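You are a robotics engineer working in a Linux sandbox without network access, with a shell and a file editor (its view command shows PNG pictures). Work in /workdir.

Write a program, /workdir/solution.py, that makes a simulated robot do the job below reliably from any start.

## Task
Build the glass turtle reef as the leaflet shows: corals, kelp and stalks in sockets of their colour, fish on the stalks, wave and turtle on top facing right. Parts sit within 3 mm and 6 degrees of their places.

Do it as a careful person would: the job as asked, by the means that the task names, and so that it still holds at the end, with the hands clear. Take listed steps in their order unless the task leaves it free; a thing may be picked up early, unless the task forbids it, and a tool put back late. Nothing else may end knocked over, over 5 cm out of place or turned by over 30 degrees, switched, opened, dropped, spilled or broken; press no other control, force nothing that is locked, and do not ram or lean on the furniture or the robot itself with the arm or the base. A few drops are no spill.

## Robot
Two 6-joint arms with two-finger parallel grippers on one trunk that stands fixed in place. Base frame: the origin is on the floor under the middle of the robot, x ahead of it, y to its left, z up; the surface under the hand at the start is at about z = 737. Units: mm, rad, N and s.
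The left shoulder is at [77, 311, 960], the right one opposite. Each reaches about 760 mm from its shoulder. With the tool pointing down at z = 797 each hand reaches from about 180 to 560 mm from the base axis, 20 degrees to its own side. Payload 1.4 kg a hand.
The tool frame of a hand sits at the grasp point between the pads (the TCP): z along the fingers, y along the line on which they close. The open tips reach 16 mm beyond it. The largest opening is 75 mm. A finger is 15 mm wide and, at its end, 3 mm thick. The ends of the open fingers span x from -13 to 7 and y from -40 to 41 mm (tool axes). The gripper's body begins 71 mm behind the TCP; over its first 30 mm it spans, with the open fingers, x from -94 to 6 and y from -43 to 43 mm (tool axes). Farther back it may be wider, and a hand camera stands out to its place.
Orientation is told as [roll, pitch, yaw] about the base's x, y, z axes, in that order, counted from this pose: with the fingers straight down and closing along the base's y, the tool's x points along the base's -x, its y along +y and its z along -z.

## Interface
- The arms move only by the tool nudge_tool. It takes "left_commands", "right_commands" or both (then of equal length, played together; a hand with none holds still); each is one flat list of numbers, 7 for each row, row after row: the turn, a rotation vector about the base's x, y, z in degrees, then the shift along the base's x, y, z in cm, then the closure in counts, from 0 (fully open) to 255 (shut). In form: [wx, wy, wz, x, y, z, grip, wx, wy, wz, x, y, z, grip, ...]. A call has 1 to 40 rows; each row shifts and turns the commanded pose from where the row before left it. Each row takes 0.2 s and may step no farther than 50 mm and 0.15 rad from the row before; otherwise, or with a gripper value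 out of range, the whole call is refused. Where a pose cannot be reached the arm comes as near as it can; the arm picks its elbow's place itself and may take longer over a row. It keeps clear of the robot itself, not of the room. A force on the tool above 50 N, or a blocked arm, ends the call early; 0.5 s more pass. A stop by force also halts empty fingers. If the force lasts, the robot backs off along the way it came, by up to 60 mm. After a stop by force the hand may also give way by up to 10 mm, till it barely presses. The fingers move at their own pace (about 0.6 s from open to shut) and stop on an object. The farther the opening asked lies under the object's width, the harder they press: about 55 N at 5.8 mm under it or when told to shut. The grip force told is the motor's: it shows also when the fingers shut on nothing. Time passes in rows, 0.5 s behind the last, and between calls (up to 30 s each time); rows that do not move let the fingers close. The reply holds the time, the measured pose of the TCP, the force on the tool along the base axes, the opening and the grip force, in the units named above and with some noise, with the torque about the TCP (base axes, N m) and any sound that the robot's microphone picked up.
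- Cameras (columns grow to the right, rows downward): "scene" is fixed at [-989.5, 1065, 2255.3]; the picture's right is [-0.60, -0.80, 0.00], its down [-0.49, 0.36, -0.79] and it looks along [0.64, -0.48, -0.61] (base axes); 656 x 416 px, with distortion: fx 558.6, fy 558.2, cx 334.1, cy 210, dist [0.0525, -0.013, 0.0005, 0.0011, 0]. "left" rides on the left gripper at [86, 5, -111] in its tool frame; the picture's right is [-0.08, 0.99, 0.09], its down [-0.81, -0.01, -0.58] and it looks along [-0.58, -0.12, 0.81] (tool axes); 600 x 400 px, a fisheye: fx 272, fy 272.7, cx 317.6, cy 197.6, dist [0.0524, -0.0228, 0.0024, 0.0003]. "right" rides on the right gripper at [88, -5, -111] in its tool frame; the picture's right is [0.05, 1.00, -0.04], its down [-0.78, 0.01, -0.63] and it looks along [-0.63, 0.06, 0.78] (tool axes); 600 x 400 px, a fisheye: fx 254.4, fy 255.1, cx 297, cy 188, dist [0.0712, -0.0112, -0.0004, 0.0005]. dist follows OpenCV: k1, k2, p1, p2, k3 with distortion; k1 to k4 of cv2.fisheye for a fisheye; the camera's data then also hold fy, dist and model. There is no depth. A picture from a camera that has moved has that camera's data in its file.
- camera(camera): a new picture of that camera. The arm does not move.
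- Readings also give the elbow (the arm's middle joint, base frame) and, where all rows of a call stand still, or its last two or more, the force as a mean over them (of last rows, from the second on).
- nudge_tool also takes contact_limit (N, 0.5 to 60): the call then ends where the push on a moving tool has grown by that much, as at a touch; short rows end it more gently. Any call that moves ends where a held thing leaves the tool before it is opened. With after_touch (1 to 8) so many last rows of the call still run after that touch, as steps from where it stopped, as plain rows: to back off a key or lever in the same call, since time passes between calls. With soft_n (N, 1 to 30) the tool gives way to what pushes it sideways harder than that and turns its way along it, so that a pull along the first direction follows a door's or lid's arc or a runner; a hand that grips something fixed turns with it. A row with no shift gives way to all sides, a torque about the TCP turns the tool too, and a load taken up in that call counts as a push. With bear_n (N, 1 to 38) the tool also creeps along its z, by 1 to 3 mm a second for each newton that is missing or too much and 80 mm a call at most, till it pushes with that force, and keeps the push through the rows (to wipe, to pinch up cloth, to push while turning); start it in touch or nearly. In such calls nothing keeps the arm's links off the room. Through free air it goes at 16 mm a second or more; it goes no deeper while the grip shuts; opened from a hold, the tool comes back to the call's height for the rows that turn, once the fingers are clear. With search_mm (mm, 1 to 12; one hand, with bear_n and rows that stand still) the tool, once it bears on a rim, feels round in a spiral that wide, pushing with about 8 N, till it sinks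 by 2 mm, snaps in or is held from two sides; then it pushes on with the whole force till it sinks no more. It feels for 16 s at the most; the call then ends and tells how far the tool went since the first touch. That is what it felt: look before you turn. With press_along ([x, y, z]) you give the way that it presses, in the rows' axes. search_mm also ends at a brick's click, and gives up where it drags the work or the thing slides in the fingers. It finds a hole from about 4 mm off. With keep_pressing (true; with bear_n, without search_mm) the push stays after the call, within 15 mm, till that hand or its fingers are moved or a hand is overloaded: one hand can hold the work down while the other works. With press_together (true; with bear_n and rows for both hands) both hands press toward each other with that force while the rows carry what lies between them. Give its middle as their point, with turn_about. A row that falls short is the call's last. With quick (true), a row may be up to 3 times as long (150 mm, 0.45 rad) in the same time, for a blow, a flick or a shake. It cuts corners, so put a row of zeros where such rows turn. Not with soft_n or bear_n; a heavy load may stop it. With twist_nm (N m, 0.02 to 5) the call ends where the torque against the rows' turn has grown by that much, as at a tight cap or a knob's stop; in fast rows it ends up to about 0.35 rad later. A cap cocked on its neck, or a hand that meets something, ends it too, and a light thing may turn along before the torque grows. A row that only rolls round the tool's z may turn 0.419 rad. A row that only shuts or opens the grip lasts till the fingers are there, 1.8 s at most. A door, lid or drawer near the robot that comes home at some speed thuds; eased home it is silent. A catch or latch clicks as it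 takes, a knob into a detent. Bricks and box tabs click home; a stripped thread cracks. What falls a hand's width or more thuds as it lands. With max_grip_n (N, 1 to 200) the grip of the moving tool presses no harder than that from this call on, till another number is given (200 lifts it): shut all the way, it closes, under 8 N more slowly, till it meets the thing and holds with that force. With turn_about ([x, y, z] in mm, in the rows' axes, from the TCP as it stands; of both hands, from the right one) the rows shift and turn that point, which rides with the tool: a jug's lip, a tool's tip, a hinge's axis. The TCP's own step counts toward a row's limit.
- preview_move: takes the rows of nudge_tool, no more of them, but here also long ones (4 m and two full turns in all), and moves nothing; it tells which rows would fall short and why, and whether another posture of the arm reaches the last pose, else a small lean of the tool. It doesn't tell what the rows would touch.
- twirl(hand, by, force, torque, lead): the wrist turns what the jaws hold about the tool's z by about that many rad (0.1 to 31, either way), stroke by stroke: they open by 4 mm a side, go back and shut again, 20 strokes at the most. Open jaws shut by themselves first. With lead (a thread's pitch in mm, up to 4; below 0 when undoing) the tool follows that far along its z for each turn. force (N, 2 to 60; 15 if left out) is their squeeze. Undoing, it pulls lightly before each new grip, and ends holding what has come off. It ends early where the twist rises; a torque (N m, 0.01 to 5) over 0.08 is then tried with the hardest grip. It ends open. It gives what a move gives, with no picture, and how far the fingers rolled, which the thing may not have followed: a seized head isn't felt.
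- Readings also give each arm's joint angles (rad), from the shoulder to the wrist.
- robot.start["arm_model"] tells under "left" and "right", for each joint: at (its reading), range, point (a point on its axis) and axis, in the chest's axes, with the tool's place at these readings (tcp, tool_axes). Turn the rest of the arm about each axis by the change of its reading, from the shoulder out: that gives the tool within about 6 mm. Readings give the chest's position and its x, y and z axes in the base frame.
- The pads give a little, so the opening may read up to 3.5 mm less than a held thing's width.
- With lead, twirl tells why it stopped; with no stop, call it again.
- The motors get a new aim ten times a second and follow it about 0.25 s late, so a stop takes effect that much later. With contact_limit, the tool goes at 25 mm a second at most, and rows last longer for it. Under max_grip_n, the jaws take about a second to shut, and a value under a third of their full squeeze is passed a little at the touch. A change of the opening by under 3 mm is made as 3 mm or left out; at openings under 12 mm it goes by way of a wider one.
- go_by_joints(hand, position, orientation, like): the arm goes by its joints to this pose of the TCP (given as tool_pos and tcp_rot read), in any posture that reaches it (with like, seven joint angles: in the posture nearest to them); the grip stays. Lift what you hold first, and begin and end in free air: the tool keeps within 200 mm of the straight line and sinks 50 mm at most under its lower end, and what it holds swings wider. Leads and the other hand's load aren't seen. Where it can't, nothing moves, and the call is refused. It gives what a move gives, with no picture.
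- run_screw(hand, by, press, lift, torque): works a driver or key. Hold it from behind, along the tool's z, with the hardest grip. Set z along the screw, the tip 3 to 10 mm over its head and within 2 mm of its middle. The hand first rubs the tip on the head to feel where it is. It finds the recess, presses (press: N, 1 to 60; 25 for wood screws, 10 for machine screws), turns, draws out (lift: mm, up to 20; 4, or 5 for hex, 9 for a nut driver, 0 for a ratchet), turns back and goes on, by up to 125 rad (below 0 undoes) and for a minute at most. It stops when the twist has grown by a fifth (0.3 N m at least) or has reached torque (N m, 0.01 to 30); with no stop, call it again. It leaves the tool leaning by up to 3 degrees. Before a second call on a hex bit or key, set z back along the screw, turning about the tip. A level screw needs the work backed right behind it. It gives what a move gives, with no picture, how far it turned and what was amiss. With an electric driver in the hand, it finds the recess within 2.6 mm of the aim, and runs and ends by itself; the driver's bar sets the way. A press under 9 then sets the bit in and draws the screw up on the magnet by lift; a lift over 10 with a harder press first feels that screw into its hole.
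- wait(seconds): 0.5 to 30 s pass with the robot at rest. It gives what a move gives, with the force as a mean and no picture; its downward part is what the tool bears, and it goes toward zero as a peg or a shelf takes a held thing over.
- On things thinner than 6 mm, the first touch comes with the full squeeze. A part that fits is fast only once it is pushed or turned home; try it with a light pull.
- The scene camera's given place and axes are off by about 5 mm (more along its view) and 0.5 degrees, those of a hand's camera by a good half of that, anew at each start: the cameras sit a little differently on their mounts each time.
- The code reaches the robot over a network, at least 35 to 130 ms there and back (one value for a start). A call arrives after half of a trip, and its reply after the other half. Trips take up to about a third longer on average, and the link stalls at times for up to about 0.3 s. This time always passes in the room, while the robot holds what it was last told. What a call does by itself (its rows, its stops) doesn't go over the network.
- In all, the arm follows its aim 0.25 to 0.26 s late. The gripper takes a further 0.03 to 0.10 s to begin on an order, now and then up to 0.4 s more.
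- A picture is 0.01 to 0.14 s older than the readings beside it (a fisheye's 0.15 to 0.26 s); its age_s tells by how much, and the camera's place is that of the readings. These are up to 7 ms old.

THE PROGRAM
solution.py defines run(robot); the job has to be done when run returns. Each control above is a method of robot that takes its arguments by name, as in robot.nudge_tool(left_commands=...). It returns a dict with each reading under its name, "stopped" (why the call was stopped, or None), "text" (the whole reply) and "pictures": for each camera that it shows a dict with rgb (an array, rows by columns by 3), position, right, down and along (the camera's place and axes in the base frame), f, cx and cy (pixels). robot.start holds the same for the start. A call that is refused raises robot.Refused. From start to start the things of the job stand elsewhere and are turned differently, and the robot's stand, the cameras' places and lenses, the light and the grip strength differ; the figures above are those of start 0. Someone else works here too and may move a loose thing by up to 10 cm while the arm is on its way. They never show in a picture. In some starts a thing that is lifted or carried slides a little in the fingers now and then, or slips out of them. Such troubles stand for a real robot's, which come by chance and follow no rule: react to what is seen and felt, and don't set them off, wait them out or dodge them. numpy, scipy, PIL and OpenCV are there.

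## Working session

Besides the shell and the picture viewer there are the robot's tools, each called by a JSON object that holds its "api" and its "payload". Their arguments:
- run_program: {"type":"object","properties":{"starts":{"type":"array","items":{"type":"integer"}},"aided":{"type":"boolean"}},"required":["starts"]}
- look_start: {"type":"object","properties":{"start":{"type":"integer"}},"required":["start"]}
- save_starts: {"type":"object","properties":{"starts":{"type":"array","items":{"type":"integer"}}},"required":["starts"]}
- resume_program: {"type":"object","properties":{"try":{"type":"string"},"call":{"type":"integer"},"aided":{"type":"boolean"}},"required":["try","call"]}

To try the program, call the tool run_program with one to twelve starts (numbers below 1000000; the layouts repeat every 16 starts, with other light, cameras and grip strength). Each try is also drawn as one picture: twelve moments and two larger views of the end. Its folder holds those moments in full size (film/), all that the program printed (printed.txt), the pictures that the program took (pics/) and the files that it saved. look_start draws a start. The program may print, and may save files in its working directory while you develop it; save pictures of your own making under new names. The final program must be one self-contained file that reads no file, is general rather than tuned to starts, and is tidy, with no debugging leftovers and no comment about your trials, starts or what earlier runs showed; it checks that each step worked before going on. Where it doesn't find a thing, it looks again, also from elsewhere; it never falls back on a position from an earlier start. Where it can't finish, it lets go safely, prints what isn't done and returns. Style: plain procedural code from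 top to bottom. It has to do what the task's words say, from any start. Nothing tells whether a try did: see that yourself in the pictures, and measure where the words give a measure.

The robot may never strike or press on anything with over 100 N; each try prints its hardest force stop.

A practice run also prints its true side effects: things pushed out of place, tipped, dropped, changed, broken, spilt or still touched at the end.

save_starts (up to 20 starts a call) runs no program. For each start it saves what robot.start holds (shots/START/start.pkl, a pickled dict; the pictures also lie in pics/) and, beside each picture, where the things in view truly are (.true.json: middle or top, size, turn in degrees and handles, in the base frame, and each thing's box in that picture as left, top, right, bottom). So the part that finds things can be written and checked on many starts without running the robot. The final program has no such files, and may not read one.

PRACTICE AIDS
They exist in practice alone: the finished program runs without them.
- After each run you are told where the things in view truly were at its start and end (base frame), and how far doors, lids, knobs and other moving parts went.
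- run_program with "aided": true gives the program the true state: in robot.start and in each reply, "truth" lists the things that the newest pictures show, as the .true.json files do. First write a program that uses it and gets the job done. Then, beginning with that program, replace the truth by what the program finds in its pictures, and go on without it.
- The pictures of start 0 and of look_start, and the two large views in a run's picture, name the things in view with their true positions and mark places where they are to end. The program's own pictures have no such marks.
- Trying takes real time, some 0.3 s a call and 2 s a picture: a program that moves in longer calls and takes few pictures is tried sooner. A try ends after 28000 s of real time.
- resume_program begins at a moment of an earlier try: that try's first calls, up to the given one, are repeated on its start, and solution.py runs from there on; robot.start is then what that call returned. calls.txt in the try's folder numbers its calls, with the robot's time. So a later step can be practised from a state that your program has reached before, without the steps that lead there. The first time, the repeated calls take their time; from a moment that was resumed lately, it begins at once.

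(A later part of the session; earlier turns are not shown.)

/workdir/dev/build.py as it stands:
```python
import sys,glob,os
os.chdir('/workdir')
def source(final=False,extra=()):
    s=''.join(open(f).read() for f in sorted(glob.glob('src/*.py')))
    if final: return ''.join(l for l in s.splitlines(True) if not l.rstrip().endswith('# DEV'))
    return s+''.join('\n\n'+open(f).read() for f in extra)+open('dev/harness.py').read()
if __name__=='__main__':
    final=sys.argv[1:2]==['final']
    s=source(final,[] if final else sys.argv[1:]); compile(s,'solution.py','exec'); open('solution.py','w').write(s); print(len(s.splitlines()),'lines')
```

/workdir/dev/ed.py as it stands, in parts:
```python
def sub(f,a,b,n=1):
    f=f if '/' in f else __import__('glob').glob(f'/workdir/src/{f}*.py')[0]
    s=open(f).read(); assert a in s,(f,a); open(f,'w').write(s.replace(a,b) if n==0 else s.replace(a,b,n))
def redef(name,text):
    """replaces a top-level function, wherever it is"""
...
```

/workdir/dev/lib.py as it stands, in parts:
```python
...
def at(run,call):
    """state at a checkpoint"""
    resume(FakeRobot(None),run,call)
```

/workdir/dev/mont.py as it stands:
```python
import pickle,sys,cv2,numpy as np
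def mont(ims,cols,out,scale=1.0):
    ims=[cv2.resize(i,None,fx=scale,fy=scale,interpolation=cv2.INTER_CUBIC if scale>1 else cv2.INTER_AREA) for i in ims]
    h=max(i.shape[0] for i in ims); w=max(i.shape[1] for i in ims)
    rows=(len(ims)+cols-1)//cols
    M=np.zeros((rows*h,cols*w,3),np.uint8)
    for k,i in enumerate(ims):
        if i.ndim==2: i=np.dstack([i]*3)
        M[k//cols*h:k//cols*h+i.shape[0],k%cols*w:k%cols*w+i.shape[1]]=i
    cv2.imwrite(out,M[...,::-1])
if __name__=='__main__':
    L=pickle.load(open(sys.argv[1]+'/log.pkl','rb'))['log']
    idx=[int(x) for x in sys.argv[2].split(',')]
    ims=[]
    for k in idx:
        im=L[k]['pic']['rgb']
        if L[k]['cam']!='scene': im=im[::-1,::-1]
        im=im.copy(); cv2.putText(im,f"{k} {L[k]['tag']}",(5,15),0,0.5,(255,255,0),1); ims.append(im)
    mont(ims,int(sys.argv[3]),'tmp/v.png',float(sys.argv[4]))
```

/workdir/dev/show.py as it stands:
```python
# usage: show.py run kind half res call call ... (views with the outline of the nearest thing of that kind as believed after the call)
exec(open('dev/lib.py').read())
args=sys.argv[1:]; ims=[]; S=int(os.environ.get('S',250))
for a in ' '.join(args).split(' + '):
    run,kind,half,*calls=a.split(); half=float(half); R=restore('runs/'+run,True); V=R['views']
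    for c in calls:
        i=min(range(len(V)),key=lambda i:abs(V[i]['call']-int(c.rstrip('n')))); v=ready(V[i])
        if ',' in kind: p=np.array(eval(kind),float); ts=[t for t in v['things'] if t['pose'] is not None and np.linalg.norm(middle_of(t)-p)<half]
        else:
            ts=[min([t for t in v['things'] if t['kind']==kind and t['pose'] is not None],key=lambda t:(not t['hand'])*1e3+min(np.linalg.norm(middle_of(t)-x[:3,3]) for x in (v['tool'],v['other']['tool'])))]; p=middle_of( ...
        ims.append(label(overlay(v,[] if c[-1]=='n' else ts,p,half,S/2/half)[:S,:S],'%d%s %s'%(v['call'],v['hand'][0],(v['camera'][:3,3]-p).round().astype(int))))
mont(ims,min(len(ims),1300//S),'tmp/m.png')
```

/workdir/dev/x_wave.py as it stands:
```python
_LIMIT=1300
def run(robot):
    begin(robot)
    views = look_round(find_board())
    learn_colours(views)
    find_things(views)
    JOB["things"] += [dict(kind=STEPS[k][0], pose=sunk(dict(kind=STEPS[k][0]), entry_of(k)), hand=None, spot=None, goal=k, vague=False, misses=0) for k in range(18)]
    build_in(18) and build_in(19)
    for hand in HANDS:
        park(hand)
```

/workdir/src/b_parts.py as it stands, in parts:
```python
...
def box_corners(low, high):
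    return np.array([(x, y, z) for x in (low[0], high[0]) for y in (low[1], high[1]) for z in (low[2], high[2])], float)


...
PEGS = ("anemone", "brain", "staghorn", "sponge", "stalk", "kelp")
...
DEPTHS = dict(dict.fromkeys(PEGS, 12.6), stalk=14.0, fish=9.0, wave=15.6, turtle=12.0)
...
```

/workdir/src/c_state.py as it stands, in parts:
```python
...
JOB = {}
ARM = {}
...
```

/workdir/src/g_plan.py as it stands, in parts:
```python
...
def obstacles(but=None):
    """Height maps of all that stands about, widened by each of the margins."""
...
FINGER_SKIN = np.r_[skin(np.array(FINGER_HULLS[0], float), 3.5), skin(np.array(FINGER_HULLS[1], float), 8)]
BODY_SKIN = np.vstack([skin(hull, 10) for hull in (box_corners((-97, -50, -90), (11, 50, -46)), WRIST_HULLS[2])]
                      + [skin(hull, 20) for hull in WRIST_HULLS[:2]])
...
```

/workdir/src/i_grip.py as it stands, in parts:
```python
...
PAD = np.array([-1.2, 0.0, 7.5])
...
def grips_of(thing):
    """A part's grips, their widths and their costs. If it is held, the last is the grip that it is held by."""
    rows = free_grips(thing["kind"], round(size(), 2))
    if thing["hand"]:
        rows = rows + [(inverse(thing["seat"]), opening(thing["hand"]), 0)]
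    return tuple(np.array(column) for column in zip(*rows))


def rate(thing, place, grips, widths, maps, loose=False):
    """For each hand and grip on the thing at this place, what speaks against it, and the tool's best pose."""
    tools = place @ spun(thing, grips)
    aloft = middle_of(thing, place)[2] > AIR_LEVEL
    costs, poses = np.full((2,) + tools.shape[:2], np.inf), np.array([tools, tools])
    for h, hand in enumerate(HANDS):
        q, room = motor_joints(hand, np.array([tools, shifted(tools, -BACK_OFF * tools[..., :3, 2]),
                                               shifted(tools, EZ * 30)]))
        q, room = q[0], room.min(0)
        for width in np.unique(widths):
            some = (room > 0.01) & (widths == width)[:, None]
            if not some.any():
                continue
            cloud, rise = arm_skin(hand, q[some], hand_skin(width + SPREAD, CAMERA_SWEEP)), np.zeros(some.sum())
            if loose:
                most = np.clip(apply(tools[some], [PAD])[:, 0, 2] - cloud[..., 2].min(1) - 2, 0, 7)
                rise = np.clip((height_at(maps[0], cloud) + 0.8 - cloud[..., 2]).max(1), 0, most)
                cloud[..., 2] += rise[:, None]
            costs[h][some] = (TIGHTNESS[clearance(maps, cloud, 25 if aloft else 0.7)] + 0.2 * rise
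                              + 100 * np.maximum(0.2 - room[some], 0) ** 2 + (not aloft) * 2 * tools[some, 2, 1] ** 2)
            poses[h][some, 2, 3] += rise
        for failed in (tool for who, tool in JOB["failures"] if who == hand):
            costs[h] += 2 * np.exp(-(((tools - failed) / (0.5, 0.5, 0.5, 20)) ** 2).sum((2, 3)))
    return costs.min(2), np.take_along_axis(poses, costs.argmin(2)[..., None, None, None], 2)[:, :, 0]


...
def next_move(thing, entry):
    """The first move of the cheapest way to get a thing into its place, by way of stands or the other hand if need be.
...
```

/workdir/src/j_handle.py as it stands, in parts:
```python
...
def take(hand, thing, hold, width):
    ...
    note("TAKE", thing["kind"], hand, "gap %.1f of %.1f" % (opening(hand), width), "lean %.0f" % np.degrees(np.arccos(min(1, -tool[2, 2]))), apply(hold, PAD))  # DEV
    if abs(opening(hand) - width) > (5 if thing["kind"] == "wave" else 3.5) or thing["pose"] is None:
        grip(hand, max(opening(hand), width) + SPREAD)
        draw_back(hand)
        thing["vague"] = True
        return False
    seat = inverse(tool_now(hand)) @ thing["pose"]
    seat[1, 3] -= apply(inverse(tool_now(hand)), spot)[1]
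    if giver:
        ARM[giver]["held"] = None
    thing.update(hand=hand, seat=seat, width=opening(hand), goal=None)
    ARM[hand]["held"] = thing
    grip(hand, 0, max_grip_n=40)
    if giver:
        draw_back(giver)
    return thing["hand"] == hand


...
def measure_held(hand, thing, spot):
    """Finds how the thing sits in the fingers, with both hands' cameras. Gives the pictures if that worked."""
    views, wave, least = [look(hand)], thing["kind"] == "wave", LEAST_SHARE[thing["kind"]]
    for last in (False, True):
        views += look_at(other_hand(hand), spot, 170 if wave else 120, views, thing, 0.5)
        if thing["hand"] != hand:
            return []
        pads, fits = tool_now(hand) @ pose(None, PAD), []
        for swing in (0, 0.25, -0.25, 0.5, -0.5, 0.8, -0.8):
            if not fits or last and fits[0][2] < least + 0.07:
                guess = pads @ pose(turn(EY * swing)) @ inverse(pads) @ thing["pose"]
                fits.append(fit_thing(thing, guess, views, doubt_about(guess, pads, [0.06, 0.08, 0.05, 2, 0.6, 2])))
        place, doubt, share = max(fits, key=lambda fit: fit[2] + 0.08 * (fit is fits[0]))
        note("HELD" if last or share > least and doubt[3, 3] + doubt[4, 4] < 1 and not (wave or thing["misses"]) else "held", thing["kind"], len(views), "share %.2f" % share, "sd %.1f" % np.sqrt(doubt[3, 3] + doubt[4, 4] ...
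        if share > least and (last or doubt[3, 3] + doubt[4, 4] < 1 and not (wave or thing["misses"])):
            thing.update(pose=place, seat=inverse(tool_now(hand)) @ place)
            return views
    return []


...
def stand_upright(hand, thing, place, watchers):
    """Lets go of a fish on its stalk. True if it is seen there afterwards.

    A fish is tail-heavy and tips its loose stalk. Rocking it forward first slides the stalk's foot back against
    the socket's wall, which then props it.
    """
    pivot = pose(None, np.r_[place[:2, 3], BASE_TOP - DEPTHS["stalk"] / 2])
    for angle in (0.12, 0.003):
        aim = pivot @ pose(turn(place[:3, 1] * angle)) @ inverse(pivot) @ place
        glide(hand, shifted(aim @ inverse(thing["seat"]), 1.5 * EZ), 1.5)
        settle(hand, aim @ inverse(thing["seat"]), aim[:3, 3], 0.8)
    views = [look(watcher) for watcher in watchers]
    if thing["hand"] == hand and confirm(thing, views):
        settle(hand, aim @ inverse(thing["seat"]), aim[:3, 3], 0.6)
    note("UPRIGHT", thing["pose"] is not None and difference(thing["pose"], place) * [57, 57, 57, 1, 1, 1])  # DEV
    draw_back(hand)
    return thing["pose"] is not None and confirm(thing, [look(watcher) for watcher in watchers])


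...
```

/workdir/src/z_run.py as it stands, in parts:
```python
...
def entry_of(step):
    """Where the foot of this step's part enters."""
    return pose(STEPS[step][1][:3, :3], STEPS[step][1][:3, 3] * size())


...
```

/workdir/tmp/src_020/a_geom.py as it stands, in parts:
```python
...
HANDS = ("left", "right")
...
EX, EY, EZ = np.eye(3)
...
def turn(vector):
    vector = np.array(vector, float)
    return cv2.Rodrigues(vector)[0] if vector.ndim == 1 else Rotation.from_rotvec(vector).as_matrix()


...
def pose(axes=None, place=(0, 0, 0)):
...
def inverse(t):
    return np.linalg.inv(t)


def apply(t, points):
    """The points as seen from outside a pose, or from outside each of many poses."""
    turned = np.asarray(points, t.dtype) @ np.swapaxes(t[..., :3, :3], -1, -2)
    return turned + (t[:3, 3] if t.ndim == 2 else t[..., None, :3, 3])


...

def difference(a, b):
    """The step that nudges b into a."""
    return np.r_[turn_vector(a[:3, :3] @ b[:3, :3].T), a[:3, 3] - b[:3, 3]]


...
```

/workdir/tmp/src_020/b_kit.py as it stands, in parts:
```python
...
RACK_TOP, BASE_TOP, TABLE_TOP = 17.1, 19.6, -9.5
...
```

```bash
cd /workdir; cat src/e_find.py
```

```text
# ---------------------------------------------------------------- finding the parts
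# A thing is a dict: its kind, its pose on the board (None while that is not known) and whether it is built in.

LEAST_SHARE = dict(dict.fromkeys(SHAPES, 0.3), wave=0.38)


def ramp(value, width):
    return np.clip(0.5 + value / width, 0, 1)


def balance(view):
    """Takes the light's strength and the camera's colour cast out of a picture, by the surfaces that it has shown."""
    history, free, light = ARM[view["hand"]]["colours"], free_sight(view), [1.0]
    for name, xs, ys, z in (("mat", range(-175, -85, 12), range(0, 281, 16), 0),
                            ("sand", range(-20, 31, 5), (50, 60, 70), BASE_TOP),
                            ("wood", (-45, -33, -21, 21, 33, 45), range(160, 275, 12), RACK_TOP)):
        spots = np.array([(x, y * side, z) for x in xs for y in ys for side in (-1, 1)]) * size()
        pixels = project(view, apply(inverse(view["camera"]), spots))
        pixels = pixels[sample(free, pixels) > 0.99]
        if len(pixels) > 25 and view["located"]:
            history[name].append(np.median(sample(view["image"], pixels), 0) + 0.1)
            light.append(history[name][-1].sum() / np.median(history[name], 0).sum())
    seen = {}
    for name in history:
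        colours = np.array(history[name] or [COLOURS[name]])
        seen[name] = np.median(colours / colours[:, 1:2], 0) * np.median(colours[:, 1])
    gain = np.divide(COLOURS["mat"], seen["mat"])
    gain *= np.sqrt(sum(COLOURS["sand"]) / (gain @ seen["sand"])) / np.clip(np.median(light), 0.7, 1.4)
    red, green, blue = gain * seen["wood"]
    tint = WOOD_HUE / 60 - (green - blue) / max(red - blue, 20)
    view["image"] = np.maximum(view["image"] @ np.float32(gain[:, None] * [[1, tint, 0], [0, 1, 0], [0, -tint, 1]]), 0)


def hue_gap(a, b):
    return (a - b + 180) % 360 - 180


def blueness(image):
    return np.log(image + 12) @ np.float32((-1, 0.3, 0.7))


def likeness(image, colour):
    """How well, from 0 to 1, pixels have a part's colour."""
    hue, saturation, value = np.moveaxis(cv2.cvtColor(image, cv2.COLOR_RGB2HSV), -1, 0)
    if colour == "white":
        return ramp(0.33 - saturation, 0.06) * ramp(value - 55, 20)
    if colour == "glass":
        return ramp(blueness(image) - 0.065, 0.07) * ramp(42 - abs(hue - 212), 12)
    middle, usual, half, least = JOB["hues"][colour]
    unlike_wood = abs(hue_gap(hue, WOOD_HUE)) + 60 * np.maximum(saturation - 0.65, 0)
    margin = np.minimum(half, unlike_wood) - abs(hue_gap(hue, middle))
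    return ramp(margin, 4) * ramp(saturation - least * usual, 0.15) * ramp(saturation * value - 18, 12)


def shade_at(views, spot):
    """The hue and the saturation that the pictures show at a spot."""
    shades = [np.float32([COLOURS["wood"]])]
    for view in views:
        pixels = project(view, apply(inverse(view["camera"]), spot * size() + 2.5 * BALL))
        shades.append(sample(view["image"], pixels)[sample(view["sight"], pixels) > 0])
    hue, saturation, _ = cv2.cvtColor(np.vstack(shades)[None], cv2.COLOR_RGB2HSV)[0].T
    return np.median(hue_gap(hue, 0)), np.median(saturation)


def learn_colours(views):
    """The warm colours lie close to the wood's and differ from kit to kit: takes them from the parts themselves."""
    for colour, spots in (("pink", RACK_ENTRIES + 5 * EZ), ("orange", RACK_ENTRIES + 4 * EZ),
                          ("yellow", RACK_ENTRIES + 15 * EZ), ("red", FISH_STANDS + 15 * EZ)):
        seen = np.array([shade_at(views, spot) for spot in spots])
        gain = (np.minimum(np.linalg.norm((seen - (WOOD_HUE, 0.52)) / (3, 0.1), axis=1), 3)
                - np.linalg.norm((seen - HUES[colour][:2]) / (HUES[colour][2] / 2, 0.15), axis=1))
        if gain.max() > 0:
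            JOB["hues"][colour] = (*seen[(gain > 0) & (gain >= np.sort(gain)[-2])].mean(0), *HUES[colour][2:])
    note("hues", {colour: (round(h), round(s, 2)) for colour, (h, s, _, _) in JOB["hues"].items()})  # DEV


def hulls_of(thing, place=None):
    return [apply(thing["pose"] if place is None else place, piece["hull"] * size()) for piece in SHAPES[thing["kind"]]]


def known_things(but=None):
    return [thing for thing in JOB["things"] if thing["pose"] is not None and thing is not but]


def free_sight(view, thing=None, place=None):
    """The pixels in which neither a hand nor another part hides a thing at this place, or the board."""
    back, other = inverse(view["camera"]), view["other"]
    hulls = [apply(back @ other["tool"], hull) for hull in hand_hulls(other["gap"]) + WRIST_HULLS]
    behind = np.linalg.norm(middle_of(thing, back @ place)) if thing else np.inf
    for near in known_things(thing):
        if np.linalg.norm(apply(back, middle_of(near))) < behind or thing and colour_of(near) == colour_of(thing):
            hulls += hulls_of(near, back @ near["pose"])
    if thing:
        hulls += [apply(back, (drum((11, BASE_TOP)) + np.r_[socket, 0]) * size())
                  for socket, colour in zip(SOCKETS, RINGS) if colour == colour_of(thing)]
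    hidden = cv2.dilate(paint(np.zeros_like(view["sight"]), view, hulls), np.ones((3, 3)))
    return (view["sight"] * (1 - hidden)).astype(np.float32)


def colour_of(thing):
    return SHAPES[thing["kind"]][0]["colour"]


def middle_of(thing, place=None):
    return apply(thing["pose"] if place is None else place, CORES[thing["kind"]].mean(0) * size())


def outline(view, thing, place):
    """Points of a thing that lie on its rim in this picture, with the rim's normals and the points' weights."""
    local, rows = inverse(view["camera"]) @ place, []
    for piece in SHAPES[thing["kind"]]:
        pixels = project(view, apply(local, piece["hull"] * size())).astype(np.float32)
        ring = cv2.convexHull(pixels, returnPoints=False)[:, 0]
        ring = np.r_[ring, ring[0]]
        sides = np.diff(pixels[ring], axis=0)
        way = np.r_[0, np.linalg.norm(sides, axis=1).cumsum()]
        spots = np.arange(0.7, way[-1], 2.0)
        points = np.column_stack([np.interp(spots, way, c) for c in piece["hull"][ring].T * size()])
        normals = unit(sides)[np.searchsorted(way, spots) - 1, ::-1] * (1, -1)
        rows.append(np.c_[points, normals, np.full(len(spots), piece["weight"])])
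    rows = np.vstack(rows)
    body = paint(np.zeros(view["sight"].shape, np.float32), view, hulls_of(thing, local))
    rim = sample(body, project(view, apply(local, rows[:, :3])) + 2 * rows[:, 3:5]) < 0.3
    return rows[rim & (rows[:, 5] > 0)]


def creases(view, place):
    """The same for the edges of the wave's saddle that face the camera."""
    local, points = inverse(view["camera"]) @ place, CREASES[:, :3] * size()
    toward = unit(inverse(local)[:3, 3] - points)
    along = unit(project(view, apply(local, points + 0.1 * CREASES[:, 3:6])) - project(view, apply(local, points)))
    facing = np.maximum((toward * CREASES[:, 6:9]).sum(1), (toward * CREASES[:, 9:]).sum(1)) > 0.2
    return np.c_[points, along[:, ::-1] * (1, -1), np.ones(len(points))][facing]


def edge_odds(view, rows, colour, place, free, reach):
    """Along the normal of each rim point, in half pixels: the odds that the rim lies there, or nan where it is hidden."""
    pixels, normals = project(view, apply(inverse(view["camera"]) @ place, rows[:, :3])), rows[:, 3:5]
    grid = pixels[:, None] + normals[:, None] * np.arange(-reach - 2, reach + 2.01, 0.5)[:, None]
    if not len(rows):
        return np.zeros((0, 4 * reach + 1))
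    profile = sum(sample(view["image"], grid + normals[:, None, ::-1] * (k, -k)) for k in (-1, 0, 1)) / 3
    slope = np.linalg.norm(profile[:, 2:-6] - profile[:, 6:-2], axis=2)
    if colour == "glass":
        tint = ndimage.uniform_filter1d(np.tanh((blueness(profile) - 0.05) / 0.1), 5, axis=1)
        sharp = slope / (slope + 0.15 * ndimage.uniform_filter1d(profile.mean(2) + 12, 13, axis=1)[:, 4:-4])
        odds = np.exp(5.5 * sharp + 0.7 * tint[:, :-8] - 2.2 * tint[:, 7:-1] - 5.2)
    else:
        inside = likeness(profile, colour)
        deeper = ndimage.maximum_filter1d(inside, 5, axis=1)
        odds = slope / 4 * ((inside[:, :-8] + inside[:, 8:] if colour == "white" else deeper[:, :-8] - inside[:, 8:]) > 0.3)
    visible = sample(free, grid) > 0.99
    summit = ndimage.maximum_filter1d(slope >= ndimage.maximum_filter1d(slope, 3, axis=1, mode="constant", cval=1e9), 3, axis=1)
    return np.where(visible[:, :-8] & visible[:, 8:], odds * summit, np.nan)


def rim_odds(view, thing, place, free, reach):
    """The points on a thing's rim in a picture, and the odds along their normals."""
    parts = [(outline(view, thing, place), colour_of(thing))]
    if thing["kind"] == "wave":
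        parts.append((creases(view, place), "white"))
    rows = np.vstack([rows for rows, _ in parts])
    odds = np.vstack([edge_odds(view, rows, colour, place, free, reach) for rows, colour in parts])
    points = apply(place, rows[:, :3])
    bare = points[:, 2] > height_at(fixed_heights(), points) - 2
    return rows[bare], odds[bare]


def find_rim(view, thing, place, free, reach):
    """The rim points that show, each with the pixel where its edge is seen, and the weight of all in sight."""
    rows, odds = rim_odds(view, thing, place, free, reach)
    expected = np.isfinite(odds[:, 2 * reach])
    odds = np.nan_to_num(odds)
    score = odds * np.exp(-np.linspace(-1, 1, odds.shape[1]) ** 2)
    offset = 0.5 * peak(odds, score.argmax(1)) - reach
    seen = project(view, apply(inverse(view["camera"]) @ place, rows[:, :3])) + rows[:, 3:5] * offset[:, None]
    return np.c_[rows, seen][expected & (score.max(1) > 1)], rows[expected, 5].sum()


def slide_rim(thing, place, views, frees, guess, doubt, reach):
    """Of many poses round this one, that in which the most of the rim lies on edges."""
    gains, slopes = [], []
    for view, free in zip(views, frees):
        rows, odds = rim_odds(view, thing, place, free, reach)
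        points, chance = apply(place, rows[:, :3]), np.nan_to_num(odds)
        chance = ndimage.maximum_filter1d(chance / (chance.max(1, keepdims=True) + 1), 3, axis=1)
        gain = ndimage.gaussian_filter1d(np.where(np.isnan(odds), 0, chance - 0.15), 1 + reach / 12, axis=1)
        gains.append(np.pad(gain, ((0, 0), (1, 1))) * rows[:, 5:])
        slope = edge_misses(view, view["camera"], points, 0, rows[:, 3:5])[1]
        slopes.append(np.c_[np.cross(points - place[:3, 3], slope), slope])
    gains, slopes, hold = np.vstack(gains), np.vstack(slopes), np.linalg.inv(doubt)
    random, middle, scatter = np.random.default_rng(0), np.zeros(6), doubt * (reach / 10) ** 2
    for count in (4000, 1000, 500, 500):
        steps = np.r_[random.multivariate_normal(middle, scatter, count, method="cholesky"), np.zeros((1, 6))]
        cells = np.clip(2 * (steps @ slopes.T + reach) + 1.5, 0, 4 * reach + 2).astype(int)
        off = steps + difference(place, guess)
        costs = 1.5 * np.sqrt((off @ hold * off).sum(1)) - gains[np.arange(len(gains)), cells].sum(1)
        best = steps[np.argsort(costs)[:30]]
        middle, scatter = best[0], np.cov(best.T) + 0.05 * scatter
    return nudged(place, middle)


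def doubt_about(place, pivot, spreads):
    """The covariance of a pose that may have turned about a pivot and shifted, by so much in the pivot's axes."""
    slopes = block_diag(pivot[:3, :3], pivot[:3, :3]) * spreads
    slopes[3:, :3] = np.cross(slopes[:3, :3].T, place[:3, 3] - pivot[:3, 3]).T
    return slopes @ slopes.T


def fit_thing(thing, guess, views, doubt):
    """Lays a thing's outline on the pictures. Gives the pose, its covariance and the share of the rim that fits."""
    place, swell = guess, 0.0
    hold = np.linalg.inv(block_diag(doubt, 0.3 ** 2))
    frees = [free_sight(view, thing, guess) for view in views]
    for reach in (22, 10):
        place = slide_rim(thing, place, views, frees, guess, doubt, reach)
    for reach in (4, 3, 2):
        rims = [find_rim(view, thing, place, free, reach) for view, free in zip(views, frees)]
        for _ in range(4):
            firmness, pull, fitting = hold.copy(), hold @ np.r_[difference(place, guess), swell], 0
            for view, (rows, _) in zip(views, rims):
                points = apply(place, rows[:, :3])
                miss, slope = edge_misses(view, view["camera"], points, rows[:, 6:], rows[:, 3:5])
                slopes, miss = np.c_[np.cross(points - place[:3, 3], slope), slope, np.ones(len(miss))], miss + swell
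                weight = rows[:, 5] / (1 + (miss / (0.6 * reach)) ** 2) ** 2 / (0.5 * reach) ** 2
                firmness += slopes.T @ (slopes * weight[:, None])
                pull += slopes.T @ (weight * miss)
                fitting += rows[abs(miss) < 1.3, 5].sum()
            step = -np.linalg.solve(firmness, pull)
            place, swell = nudged(place, step), swell + step[6]
    return place, np.linalg.inv(firmness)[:6, :6], fitting / (sum(expected for _, expected in rims) + 3)


def evidence(view, colour, free, blur):
    """A map that is 1 where a colour shows, -1 where it does not, and 0 where that is hidden, dark or blurred."""
    image = cv2.GaussianBlur(view["image"], (0, 0), 0.7)
    seen = likeness(image, colour)
    unseen = (1 - cv2.dilate(seen, np.ones((3, 3)))) * ramp(image.max(2) - 45, 20)
    return cv2.GaussianBlur((seen - unseen) * free, (0, 0), blur)


def support(views, maps, points):
    """What the pictures together say for these points having the colour; a no counts more, a far picture less."""
    total = 0
    for view, seen in zip(views, maps):
        local = apply(inverse(view["camera"]).astype(np.float32), points)
        value = sample(seen, project(view, local)) / np.maximum((local ** 2).sum(-1) / 330 ** 2, 1)
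        total = total + np.where(value < 0, 1.5 * value, value)
    return total


def presence(thing, views, poses):
    """For each pose, how well the pictures show the thing's colour in its place: 1 at best, 0 if they can't tell."""
    points = apply(poses, CORES[thing["kind"]] * size())
    frees = [free_sight(view, thing, poses[0]) for view in views]
    maps = [evidence(view, colour_of(thing), free, 1.0) for view, free in zip(views, frees)]
    bare = points[..., 2] > height_at(fixed_heights(), points) + 1
    return (support(views, maps, points) * bare).mean(1) / ((support(views, frees, points) * bare).mean(1) + 0.1)


def at_rest(thing, place):
    """The pose that a thing seen in this pose must have: home in its hole, or a peg with its foot down and its y level."""
    foot, up = place[:3, 3], place[:3, 2]
    if thing["kind"] == "stalk" and up[2] < 0:
        foot, up = foot + up * STALK_LENGTH * size(), -up
    holes = dict(dict.fromkeys(PEGS, np.r_[RACK_ENTRIES, SOCKET_ENTRIES]), wave=(MOUND_SLOT, WAVE_STAND))
    for hole in holes.get(thing["kind"], ()):
        home = (hole - EZ * DEPTHS[thing["kind"]]) * size()
        if up[2] > 0.9 and np.linalg.norm(foot + 22 * (up - EZ) - home) < 4.5:
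            return pose(None if thing["kind"] in PEGS else turn(EZ * np.copysign(np.pi / 2, place[1, 0])), home)
    if thing["kind"] not in PEGS:
        return place
    level = unit(np.cross(EZ, up + 1e-6 * EX))
    return pose(np.c_[np.cross(level, up), level, up] if up[2] < 0.95 else turn(level * np.arccos(min(up[2], 1))), foot)


def in_hole(thing):
    foot = thing["pose"][:3, 3]
    return thing["pose"][2, 2] > 0.95 and foot[2] < height_at(fixed_heights(), foot) - 6


def confirm(thing, views):
    """Checks that a thing is still where it is believed to be, and corrects its pose.

    Gives the share of it that fits, or 0 if it is not there; it is then lost, unless a hand holds it.
    """
    before, loose = thing["pose"], [0.03, 0.03, 0.1, 1.5, 1.5, 1]
    if in_hole(thing):
        loose = [0.012, 0.012, 0.02, 0.3, 0.3, 0.5] if thing["kind"] == "wave" else [0.03, 0.03, 0.1, 0.3, 0.3, 1]
    for last in (False, True):
        if thing["kind"] in PEGS and in_hole(thing) and thing["kind"] != "stalk":
            place, share = before, 0.5 + presence(thing, views, before[None])[0] / 2
        else:
            place, _, share = fit_thing(thing, before, views, np.diag(loose) ** 2)
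        note("CONFIRM", thing["kind"], len(views), "share %.2f" % share, difference(place, before) * [57, 57, 57, 1, 1, 1])  # DEV
        if share > LEAST_SHARE[thing["kind"]]:
            thing["pose"] = place
            if thing["hand"]:
                thing["seat"] = inverse(tool_now(thing["hand"])) @ place
            return share
        if not last:
            views = views + look_at(other_hand(views[0]["hand"]), middle_of(thing), 150, views, thing, 0.6)
    if not thing["hand"]:
        lose(thing)
    return 0


def lose(thing):
    if thing["pose"] is not None:
        thing.update(spot=middle_of(thing), pose=None, hand=None, goal=None)


def lay_on(core, blob, axes):
    """From each of many turns, the nearest pose in which a part's core and a cloud of points cover each other."""
    poses = pose(axes, blob.mean(0) - axes @ core.mean(0))
    for _ in range(10):
        local = apply(inverse(poses).astype(np.float32), blob)
        squares = (local ** 2).sum(2)[..., None] - 2 * local @ core.T + (core ** 2).sum(1)
        a = np.concatenate([core[squares.argmin(2)], np.tile(core, (len(poses), 1, 1))], 1)
        b = np.concatenate([np.tile(blob, (len(poses), 1, 1)), blob[squares.argmin(1)]], 1)
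        u, _, v = np.linalg.svd((b - b.mean(1, keepdims=True)).swapaxes(1, 2) @ a)
        u[..., 2] *= np.linalg.det(u @ v)[:, None]
        poses = pose(u @ v, b.mean(1) - (u @ v @ a.mean(1)[..., None])[..., 0])
    return poses


def search_thing(thing, views):
    """Looks for a thing anywhere on the table, lying any way. Gives its pose, or None, and the share that fits."""
    thing["pose"], random = None, JOB["random"]
    core, colour = (CORES[thing["kind"]] * size()).astype(np.float32), colour_of(thing)
    centre = pose(None, core.mean(0))
    core = core - core.mean(0)
    radius = np.linalg.norm(core, axis=1).max()
    rings = [(drum((12.5, BASE_TOP)) + np.r_[place, 0]) * size() for place in SOCKETS]
    frees = [paint(free_sight(view), view, [apply(inverse(view["camera"]), ring) for ring in rings], 0) for view in views]
    maps = [evidence(view, colour, free, 0.6 + core.std() / 15) for view, free in zip(views, frees)]
    ground, pitch = fixed_heights(), 3.0 + radius // 45
    spots = np.moveaxis(np.mgrid[-320:125:pitch, -380:380:pitch, 3:1.7 * radius + 12:1.5 * pitch], 0, -1)
    floor = height_at(ground, spots)
    spots[..., 2] += floor
    votes = np.maximum(support(views, maps, spots) - 1, 0) * (floor < 50)
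    for _ in range(3):
        mass = ndimage.gaussian_filter(votes, 0.5 * core.std() / pitch, mode="constant")
        close = np.linalg.norm(spots - spots.reshape(-1, 3)[mass.argmax()], axis=-1) < 1.7 * radius
        if (votes[close] > 0).sum() < 5:
            break
        blob = random.choice(spots[close], 80, p=np.float64(votes[close]) / np.float64(votes[close]).sum())
        votes[close] = 0
        faces = Rotation.create_group("O").as_matrix()
        resting = pose(np.vstack([turn(EZ * yaw) @ faces for yaw in np.arange(6) * np.pi / 12]), blob.mean(0))
        corners = apply(resting, np.vstack(hulls_of(thing, inverse(centre))))
        resting[:, 2, 3] -= (corners[..., 2] - height_at(ground, corners)).min(1)
        poses = np.r_[resting, lay_on(core, blob, Rotation.random(150, random).as_matrix())]
        for keep, stride in ((len(poses), 0.1), (80, 0.06), (40, 0.03)):
            poses, scores = poses[:keep], np.full(keep, -np.inf)
            for k in range(int(170 / np.sqrt(keep))):
                steps = random.normal(size=(keep, 6)) * np.r_[0.4, 0.4, 1, np.array([2, 2, 0.7]) * core.std()]
                tried = nudged(poses, (k > 0) * stride * steps)
                points = apply(tried.astype(np.float32), core)
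                score = np.where(points[..., 2] > height_at(ground, points), support(views, maps, points), -2).mean(1)
                poses[score > scores], scores = tried[score > scores], np.maximum(score, scores)
            poses, scores = poses[np.argsort(-scores)], -np.sort(-scores)
        fits = []
        while len(poses) and len(fits) < 5 and scores[0] > -1:
            place = poses[0] @ inverse(centre)
            fits.append(fit_thing(thing, place, views, doubt_about(place, poses[0], [0.12] * 3 + [2.5] * 3)))
            unlike = (poses[:, :3, :3] * poses[0, :3, :3]).sum((1, 2)) < 2.8
            note("   guess %.1f %.2f" % (scores[0], fits[-1][2]), fits[-1][0][:3, 2])  # DEV
            poses, scores = poses[unlike], scores[unlike]
        place, _, share = max(fits, key=lambda fit: fit[2], default=(None, None, 0))
        note("search", thing["kind"], blob.mean(0), "share %.2f" % share, *([] if place is None else [place[:3, 3], "up", place[:3, 2], "x", place[:3, 0]]))  # DEV
        if share > LEAST_SHARE[thing["kind"]]:
            return at_rest(thing, place), share
    return None, 0


def find_pegs(views):
    """Tells which peg stands in which hole of the racks."""
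    pegs = [thing for thing in JOB["things"] if thing["kind"] in PEGS and thing["pose"] is None]
    if not pegs:
        return
    frees, scores = [free_sight(view) for view in views], {}
    for peg in pegs:
        if peg["kind"] not in scores:
            points = apply(rack_poses(peg["kind"]), CORES[peg["kind"]] * size())
            points = points[:, points[0, :, 2] > RACK_TOP * size() + 1]
            maps = [evidence(view, colour_of(peg), free, 0.5) for view, free in zip(views, frees)]
            scores[peg["kind"]] = support(views, maps, points).mean(1) / (support(views, frees, points).mean(1) + 0.3)
    empty = [all(np.linalg.norm(thing["pose"][:2, 3] - hole * size()) > 8 for thing in known_things()) for hole in RACK_HOLES]
    gains = np.array([np.maximum(scores[peg["kind"]] + (0.3 if peg["spot"] is None else -0.2), 0) * empty for peg in pegs])
    for k, hole in zip(*linear_sum_assignment(gains, maximize=True)):
        note("peg", pegs[k]["kind"], hole, "%.2f" % scores[pegs[k]["kind"]][hole])  # DEV
        if gains[k, hole] > 0:
            pegs[k]["pose"] = rack_poses(pegs[k]["kind"])[hole]
```

```bash
cd /workdir; cat dev/ed.py; cat dev/t_body.py | head -40; ls runs/021_start77/ck; tail -30 runs/021_start77/notes.txt | cut -c1-220; S=380 python3 dev/show.py 021_start77 wave 110 30 34 36 38 40 42 2>&1 | tail -3
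```

```text
def sub(f,a,b,n=1):
    f=f if '/' in f else __import__('glob').glob(f'/workdir/src/{f}*.py')[0]
    s=open(f).read(); assert a in s,(f,a); open(f,'w').write(s.replace(a,b) if n==0 else s.replace(a,b,n))
def redef(name,text):
    """replaces a top-level function, wherever it is"""
    import glob,re
    for f in glob.glob('/workdir/src/*.py'):
        s=open(f).read(); m=re.search(r'^def %s\(.*?(?=\n\n\n|\n?\Z)'%name,s,re.S|re.M)
        if m:
            open(f,'w').write(s[:m.start()]+text.strip('\n')+s[m.end():] if text else s[:m.start()-3]+s[m.end():]); return
    assert 0,name
exec(open('dev/lib.py').read())
import re
for run in sorted(glob.glob('runs/0[012]*_start*/rec.pkl')):
    try: R=pickle.load(open(run,'rb'))
    except Exception as e: continue
    last=None;n=0
    for i,(name,kw,c) in enumerate(R['calls']):
        if not isinstance(c,dict): continue
        ex={k:v for k,v in c.items() if 'reach' in k or 'leant' in k}
        if ex and name=='nudge_tool':
            hand='left' if 'left_commands' in kw else 'right'
            t=re.sub(r'hand out of reach, approached as far as the arm can|row \d+|the ','',str(ex))
            key=re.sub(r'[\d.]+','',t)
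            if key!=last and n<5 and ('body' in t or 'leant' in t):
                n+=1
                q=np.array(c[hand+'_joint angles'])[[0,1,3,4,5,6]]
                L=arm_chain(hand,arm_joints(hand,pose(Rotation.from_euler("xyz", c[hand + "_tcp_rot"]).as_matrix() @ DOWN, c[hand + "_tool_pos"]))[0])
                print(run[5:-8],i+1,q,'tcp',np.round(c[hand+'_tool_pos']),'wr',L[3][:3,3].round(),'el',np.round(c[hand+'_elbow']),t[:150])
            last=key
107.pkl
116.pkl
125.pkl
134.pkl
144.pkl
153.pkl
164.pkl
173.pkl
182.pkl
191.pkl
201.pkl
212.pkl
223.pkl
233.pkl
242.pkl
252.pkl
33.pkl
42.pkl
51.pkl
61.pkl
70.pkl
79.pkl
89.pkl
98.pkl
[248]  move right 17 at [-184.75   58.56  102.28] lag [-1.26 -0.57 -0.55] 0.4 F [-0.8, -1.2, 0.6] gap 34.6 0.1  
[249] look right 81/154  [-0.01  0.12  0.08 -0.78  0.35  0.24] 
[250] route left 1 2.4 24 [5 5] [58.99 33.13]
[251]  move left 27 at [-82.47 123.92 124.85] lag [ 0.4  -0.42 -1.64] 0.6 F [-0.1, -0.1, -0.6] gap 34.6 0.1  
[252] look left 107/170  [-0.08 -0.21 -0.02  0.72 -0.66 -0.51] 
[252] CONFIRM wave 3 share 0.72 [ 0.45  0.43 -0.02 -0.2   0.57  1.12]
[252]    guess 0.4 0.71 [ 0.18 -0.94  0.3 ]
[252]    guess 0.2 0.71 [ 0.18 -0.94  0.29]
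[252]    guess 0.1 0.39 [ 0.12 -0.7   0.71]
[252]    guess 0.0 0.35 [0.04 0.9  0.42]
[252]    guess -0.1 0.57 [0.4  0.01 0.92]
[252] search wave [-212.75   54.45   24.55] share 0.71 [-224.03  115.39   -4.13] up [ 0.18 -0.94  0.3 ] x [ 0.98  0.18 -0.  ]
[252] PLAN 18 wave inf [-224.17  115.26   -4.32] None
[253] route left 4 2.7 27 [5 5] [33.11 37.85]
[254]  move left 30 at [-186.29  152.26   79.42] lag [-0.16 -0.54 -1.68] 0.3 F [0.4, 0.4, 0.9] gap 34.6 0.0  
[255] look left 102/183  [ 0.05 -0.11 -0.02  0.73  0.06  0.  ] 
[256] route right 0 0.2 2 [5 5] [36.88 42.88]
[257]  move right 5 at [-202.96   66.87  116.96] lag [0.31 0.17 0.82] 0.7 F [2.6, 1.6, -0.2] gap 34.6 0.0  
[258] look right 55/131  [-0.03  0.04 -0.09  0.42 -0.15  0.09] 
[259] route left 22 5.0 50 [5 5] [37.44 43.3 ]
[260]  move left 40 at [-110.69  184.67  304.19] lag [ 1.34  1.78 -2.06] 0.3 F [0.2, 0.5, 0.8] gap 34.6 0.1  
[261]  move left 13 at [-160.71  140.52  102.39] lag [ 0.74  0.74 -1.92] 0.5 F [-0.5, 0.6, 0.1] gap 34.6 0.1  
[262] look left 51/112  [ 0.08  0.11  0.14  0.25  0.38 -0.18] 
[262] CONFIRM wave 3 share 0.76 [ 0.5  -0.23  0.44 -0.64 -0.06 -0.  ]
[262] STEP 18 False
[263] route left 0 2.1 21 [5 5] [43.31 60.  ]
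[264]  move left 21 at [-85.78 454.79 300.3 ] lag [-0.54  0.31 -0.77] 0.5 F [0.0, 0.9, -0.1] gap 34.6 0.1  
[265] route right 0 3.4 34 [5 5] [60. 60.]
[266]  move right 34 at [-164.48 -507.22  300.46] lag [-1.94 -0.21  0.03] 0.7 F [0.4, -1.4, 1.0] gap 34.6 0.0  
[266] real 554 s cpu 112 s
    ts=[min([t for t in v['things'] if t['kind']==kind and t['pose'] is not None],key=lambda t:(not t['hand'])*1e3+min(np.linalg.norm(middle_of(t)-x[:3,3]) for x in (v['tool'],v['other']['tool'])))]; p=middle_of(ts[0])
        ~~~^^^^^^^^^^^^^^^^^^^^^^^^^^^^^^^^^^^^^^^^^^^^^^^^^^^^^^^^^^^^^^^^^^^^^^^^^^^^^^^^^^^^^^^^^^^^^^^^^^^^^^^^^^^^^^^^^^^^^^^^^^^^^^^^^^^^^^^^^^^^^^^^^^^^^^^^^^^^^^^^^^^^^^^^^^^^^^^^^^^^^^^^^^
ValueError: min() iterable argument is empty
```

View /workdir/tmp/m.png

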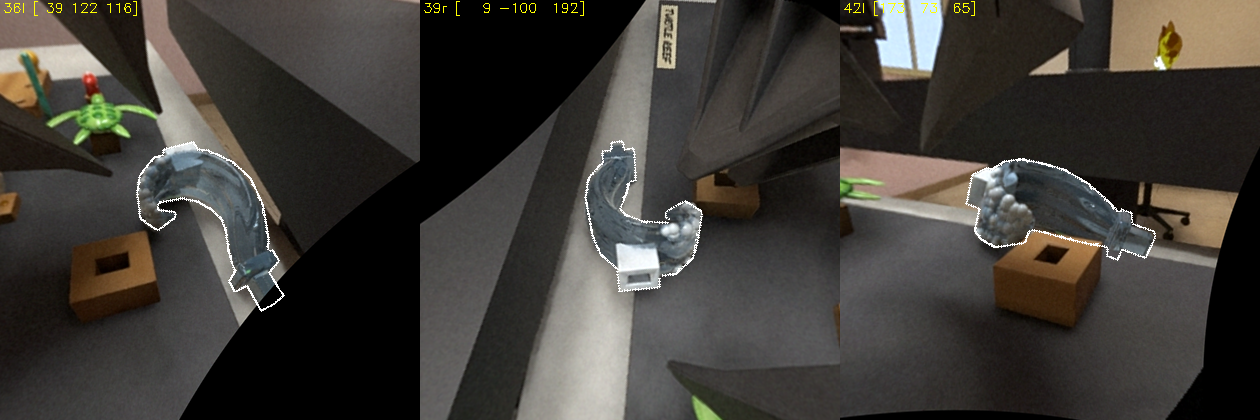

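```bash
cd /workdir; cat > tmp/e1.py <<'EOF'
exec(open('dev/ed.py').read())
sub('a_','''def difference(a, b):''','''def swung(pivot, vector):
    """The turn about a point."""
    return pose(turn(vector), pivot) @ pose(None, -pivot)


def difference(a, b):''')
sub('g_','box_corners((-97, -50, -90), (11, 50, -46))','box_corners((-97, -46, -101), (10, 46, -62))')
redef('spun','''
def spun(thing, grips, lying):
    """Each grip at all the turns that make no difference to a part, or that a lying one follows as the fingers shut."""
    if thing["kind"] in PEGS:
        return pose(turn(np.outer(np.arange(24) * np.pi / 12, EZ))) @ grips[:, None]
    return grips[:, None] @ swung(PAD, np.outer((0, 0.24, -0.24) if lying else 0, EX))
''')
sub('i_','tools = place @ spun(thing, grips)','tools = place @ spun(thing, grips, loose and abs(place[2, 2]) < 0.9)')
sub('i_','''    return costs.min(2), np.take''','''    costs[..., 1:] += 2.5 * (thing["kind"] not in PEGS)
    return costs.min(2), np.take''')
sub('j_','''    if giver:
        ARM[giver]["held"] = None
''','''    if thing["kind"] not in PEGS:
        seat = swung(PAD, np.cross(seat[:3, :3] @ np.round(hold[:3, 1]), EY)) @ seat
    if giver:
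        ARM[giver]["held"] = None
''')
sub('j_','guess = pads @ pose(turn(EY * swing)) @ inverse(pads) @ thing["pose"]','guess = swung(pads[:3, 3], pads[:3, 1] * swing) @ thing["pose"]')
sub('j_','''    pivot = pose(None, np.r_[place[:2, 3], BASE_TOP - DEPTHS["stalk"] / 2])
''','')
sub('j_','aim = pivot @ pose(turn(place[:3, 1] * angle)) @ inverse(pivot) @ place','aim = swung(np.r_[place[:2, 3], BASE_TOP - DEPTHS["stalk"] / 2], place[:3, 1] * angle) @ place')
EOF
python3 tmp/e1.py; cat > tmp/t.py <<'EOF'
exec(open('dev/lib.py').read())
import time
at('021_start77',42)
w=[t for t in JOB['things'] if t['kind']=='wave'][0]
g,wd,own=grips_of(w); maps=obstacles(w)
c,T=rate(w,w['pose'],g,wd,maps,True)
for h,k in np.argwhere(np.isfinite(c)):
    print(HANDS[h],k,'%.1f'%(c[h,k]+own[k]),apply(g[k],PAD),wd[k].round(),'z',T[h,k][:3,2],'y',T[h,k][:3,1])
t=time.time();print(next_move(w,entry_of(18)),time.time()-t)
EOF
OMP_NUM_THREADS=1 python3 tmp/t.py
```

```text
left 21 4.1 [  3.83   0.   112.2 ] 22.0 z [-0.28  0.19 -0.94] y [ 0.94  0.23 -0.24]
left 22 3.9 [  3.83   0.   112.2 ] 22.0 z [-0.24 -0.06 -0.97] y [ 0.95  0.17 -0.24]
left 23 6.1 [  3.83   0.   112.2 ] 22.0 z [-0.19 -0.31 -0.93] y [ 0.97  0.11 -0.24]
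right 4 3.7 [  3.83   0.   112.2 ] 22.0 z [-0.32  0.42 -0.85] y [-0.93 -0.29  0.21]
right 5 4.8 [  3.83   0.   112.2 ] 22.0 z [-0.36  0.62 -0.7 ] y [-0.92 -0.34  0.18]
(16.16991526972006, {'hand': 'right', 'grip': array([[ -0.  ,  -0.97,  -0.24,   5.61],
       [ -0.71,   0.17,  -0.69,   4.3 ],
       [  0.71,   0.17,  -0.69, 118.2 ],
       [  0.  ,   0.  ,   0.  ,   1.  ]]), 'width': 21.624}) 1.3964078426361084
```

```bash
cd /workdir; python3 dev/build.py dev/x_wave.py
```

```text
2112 lines
```

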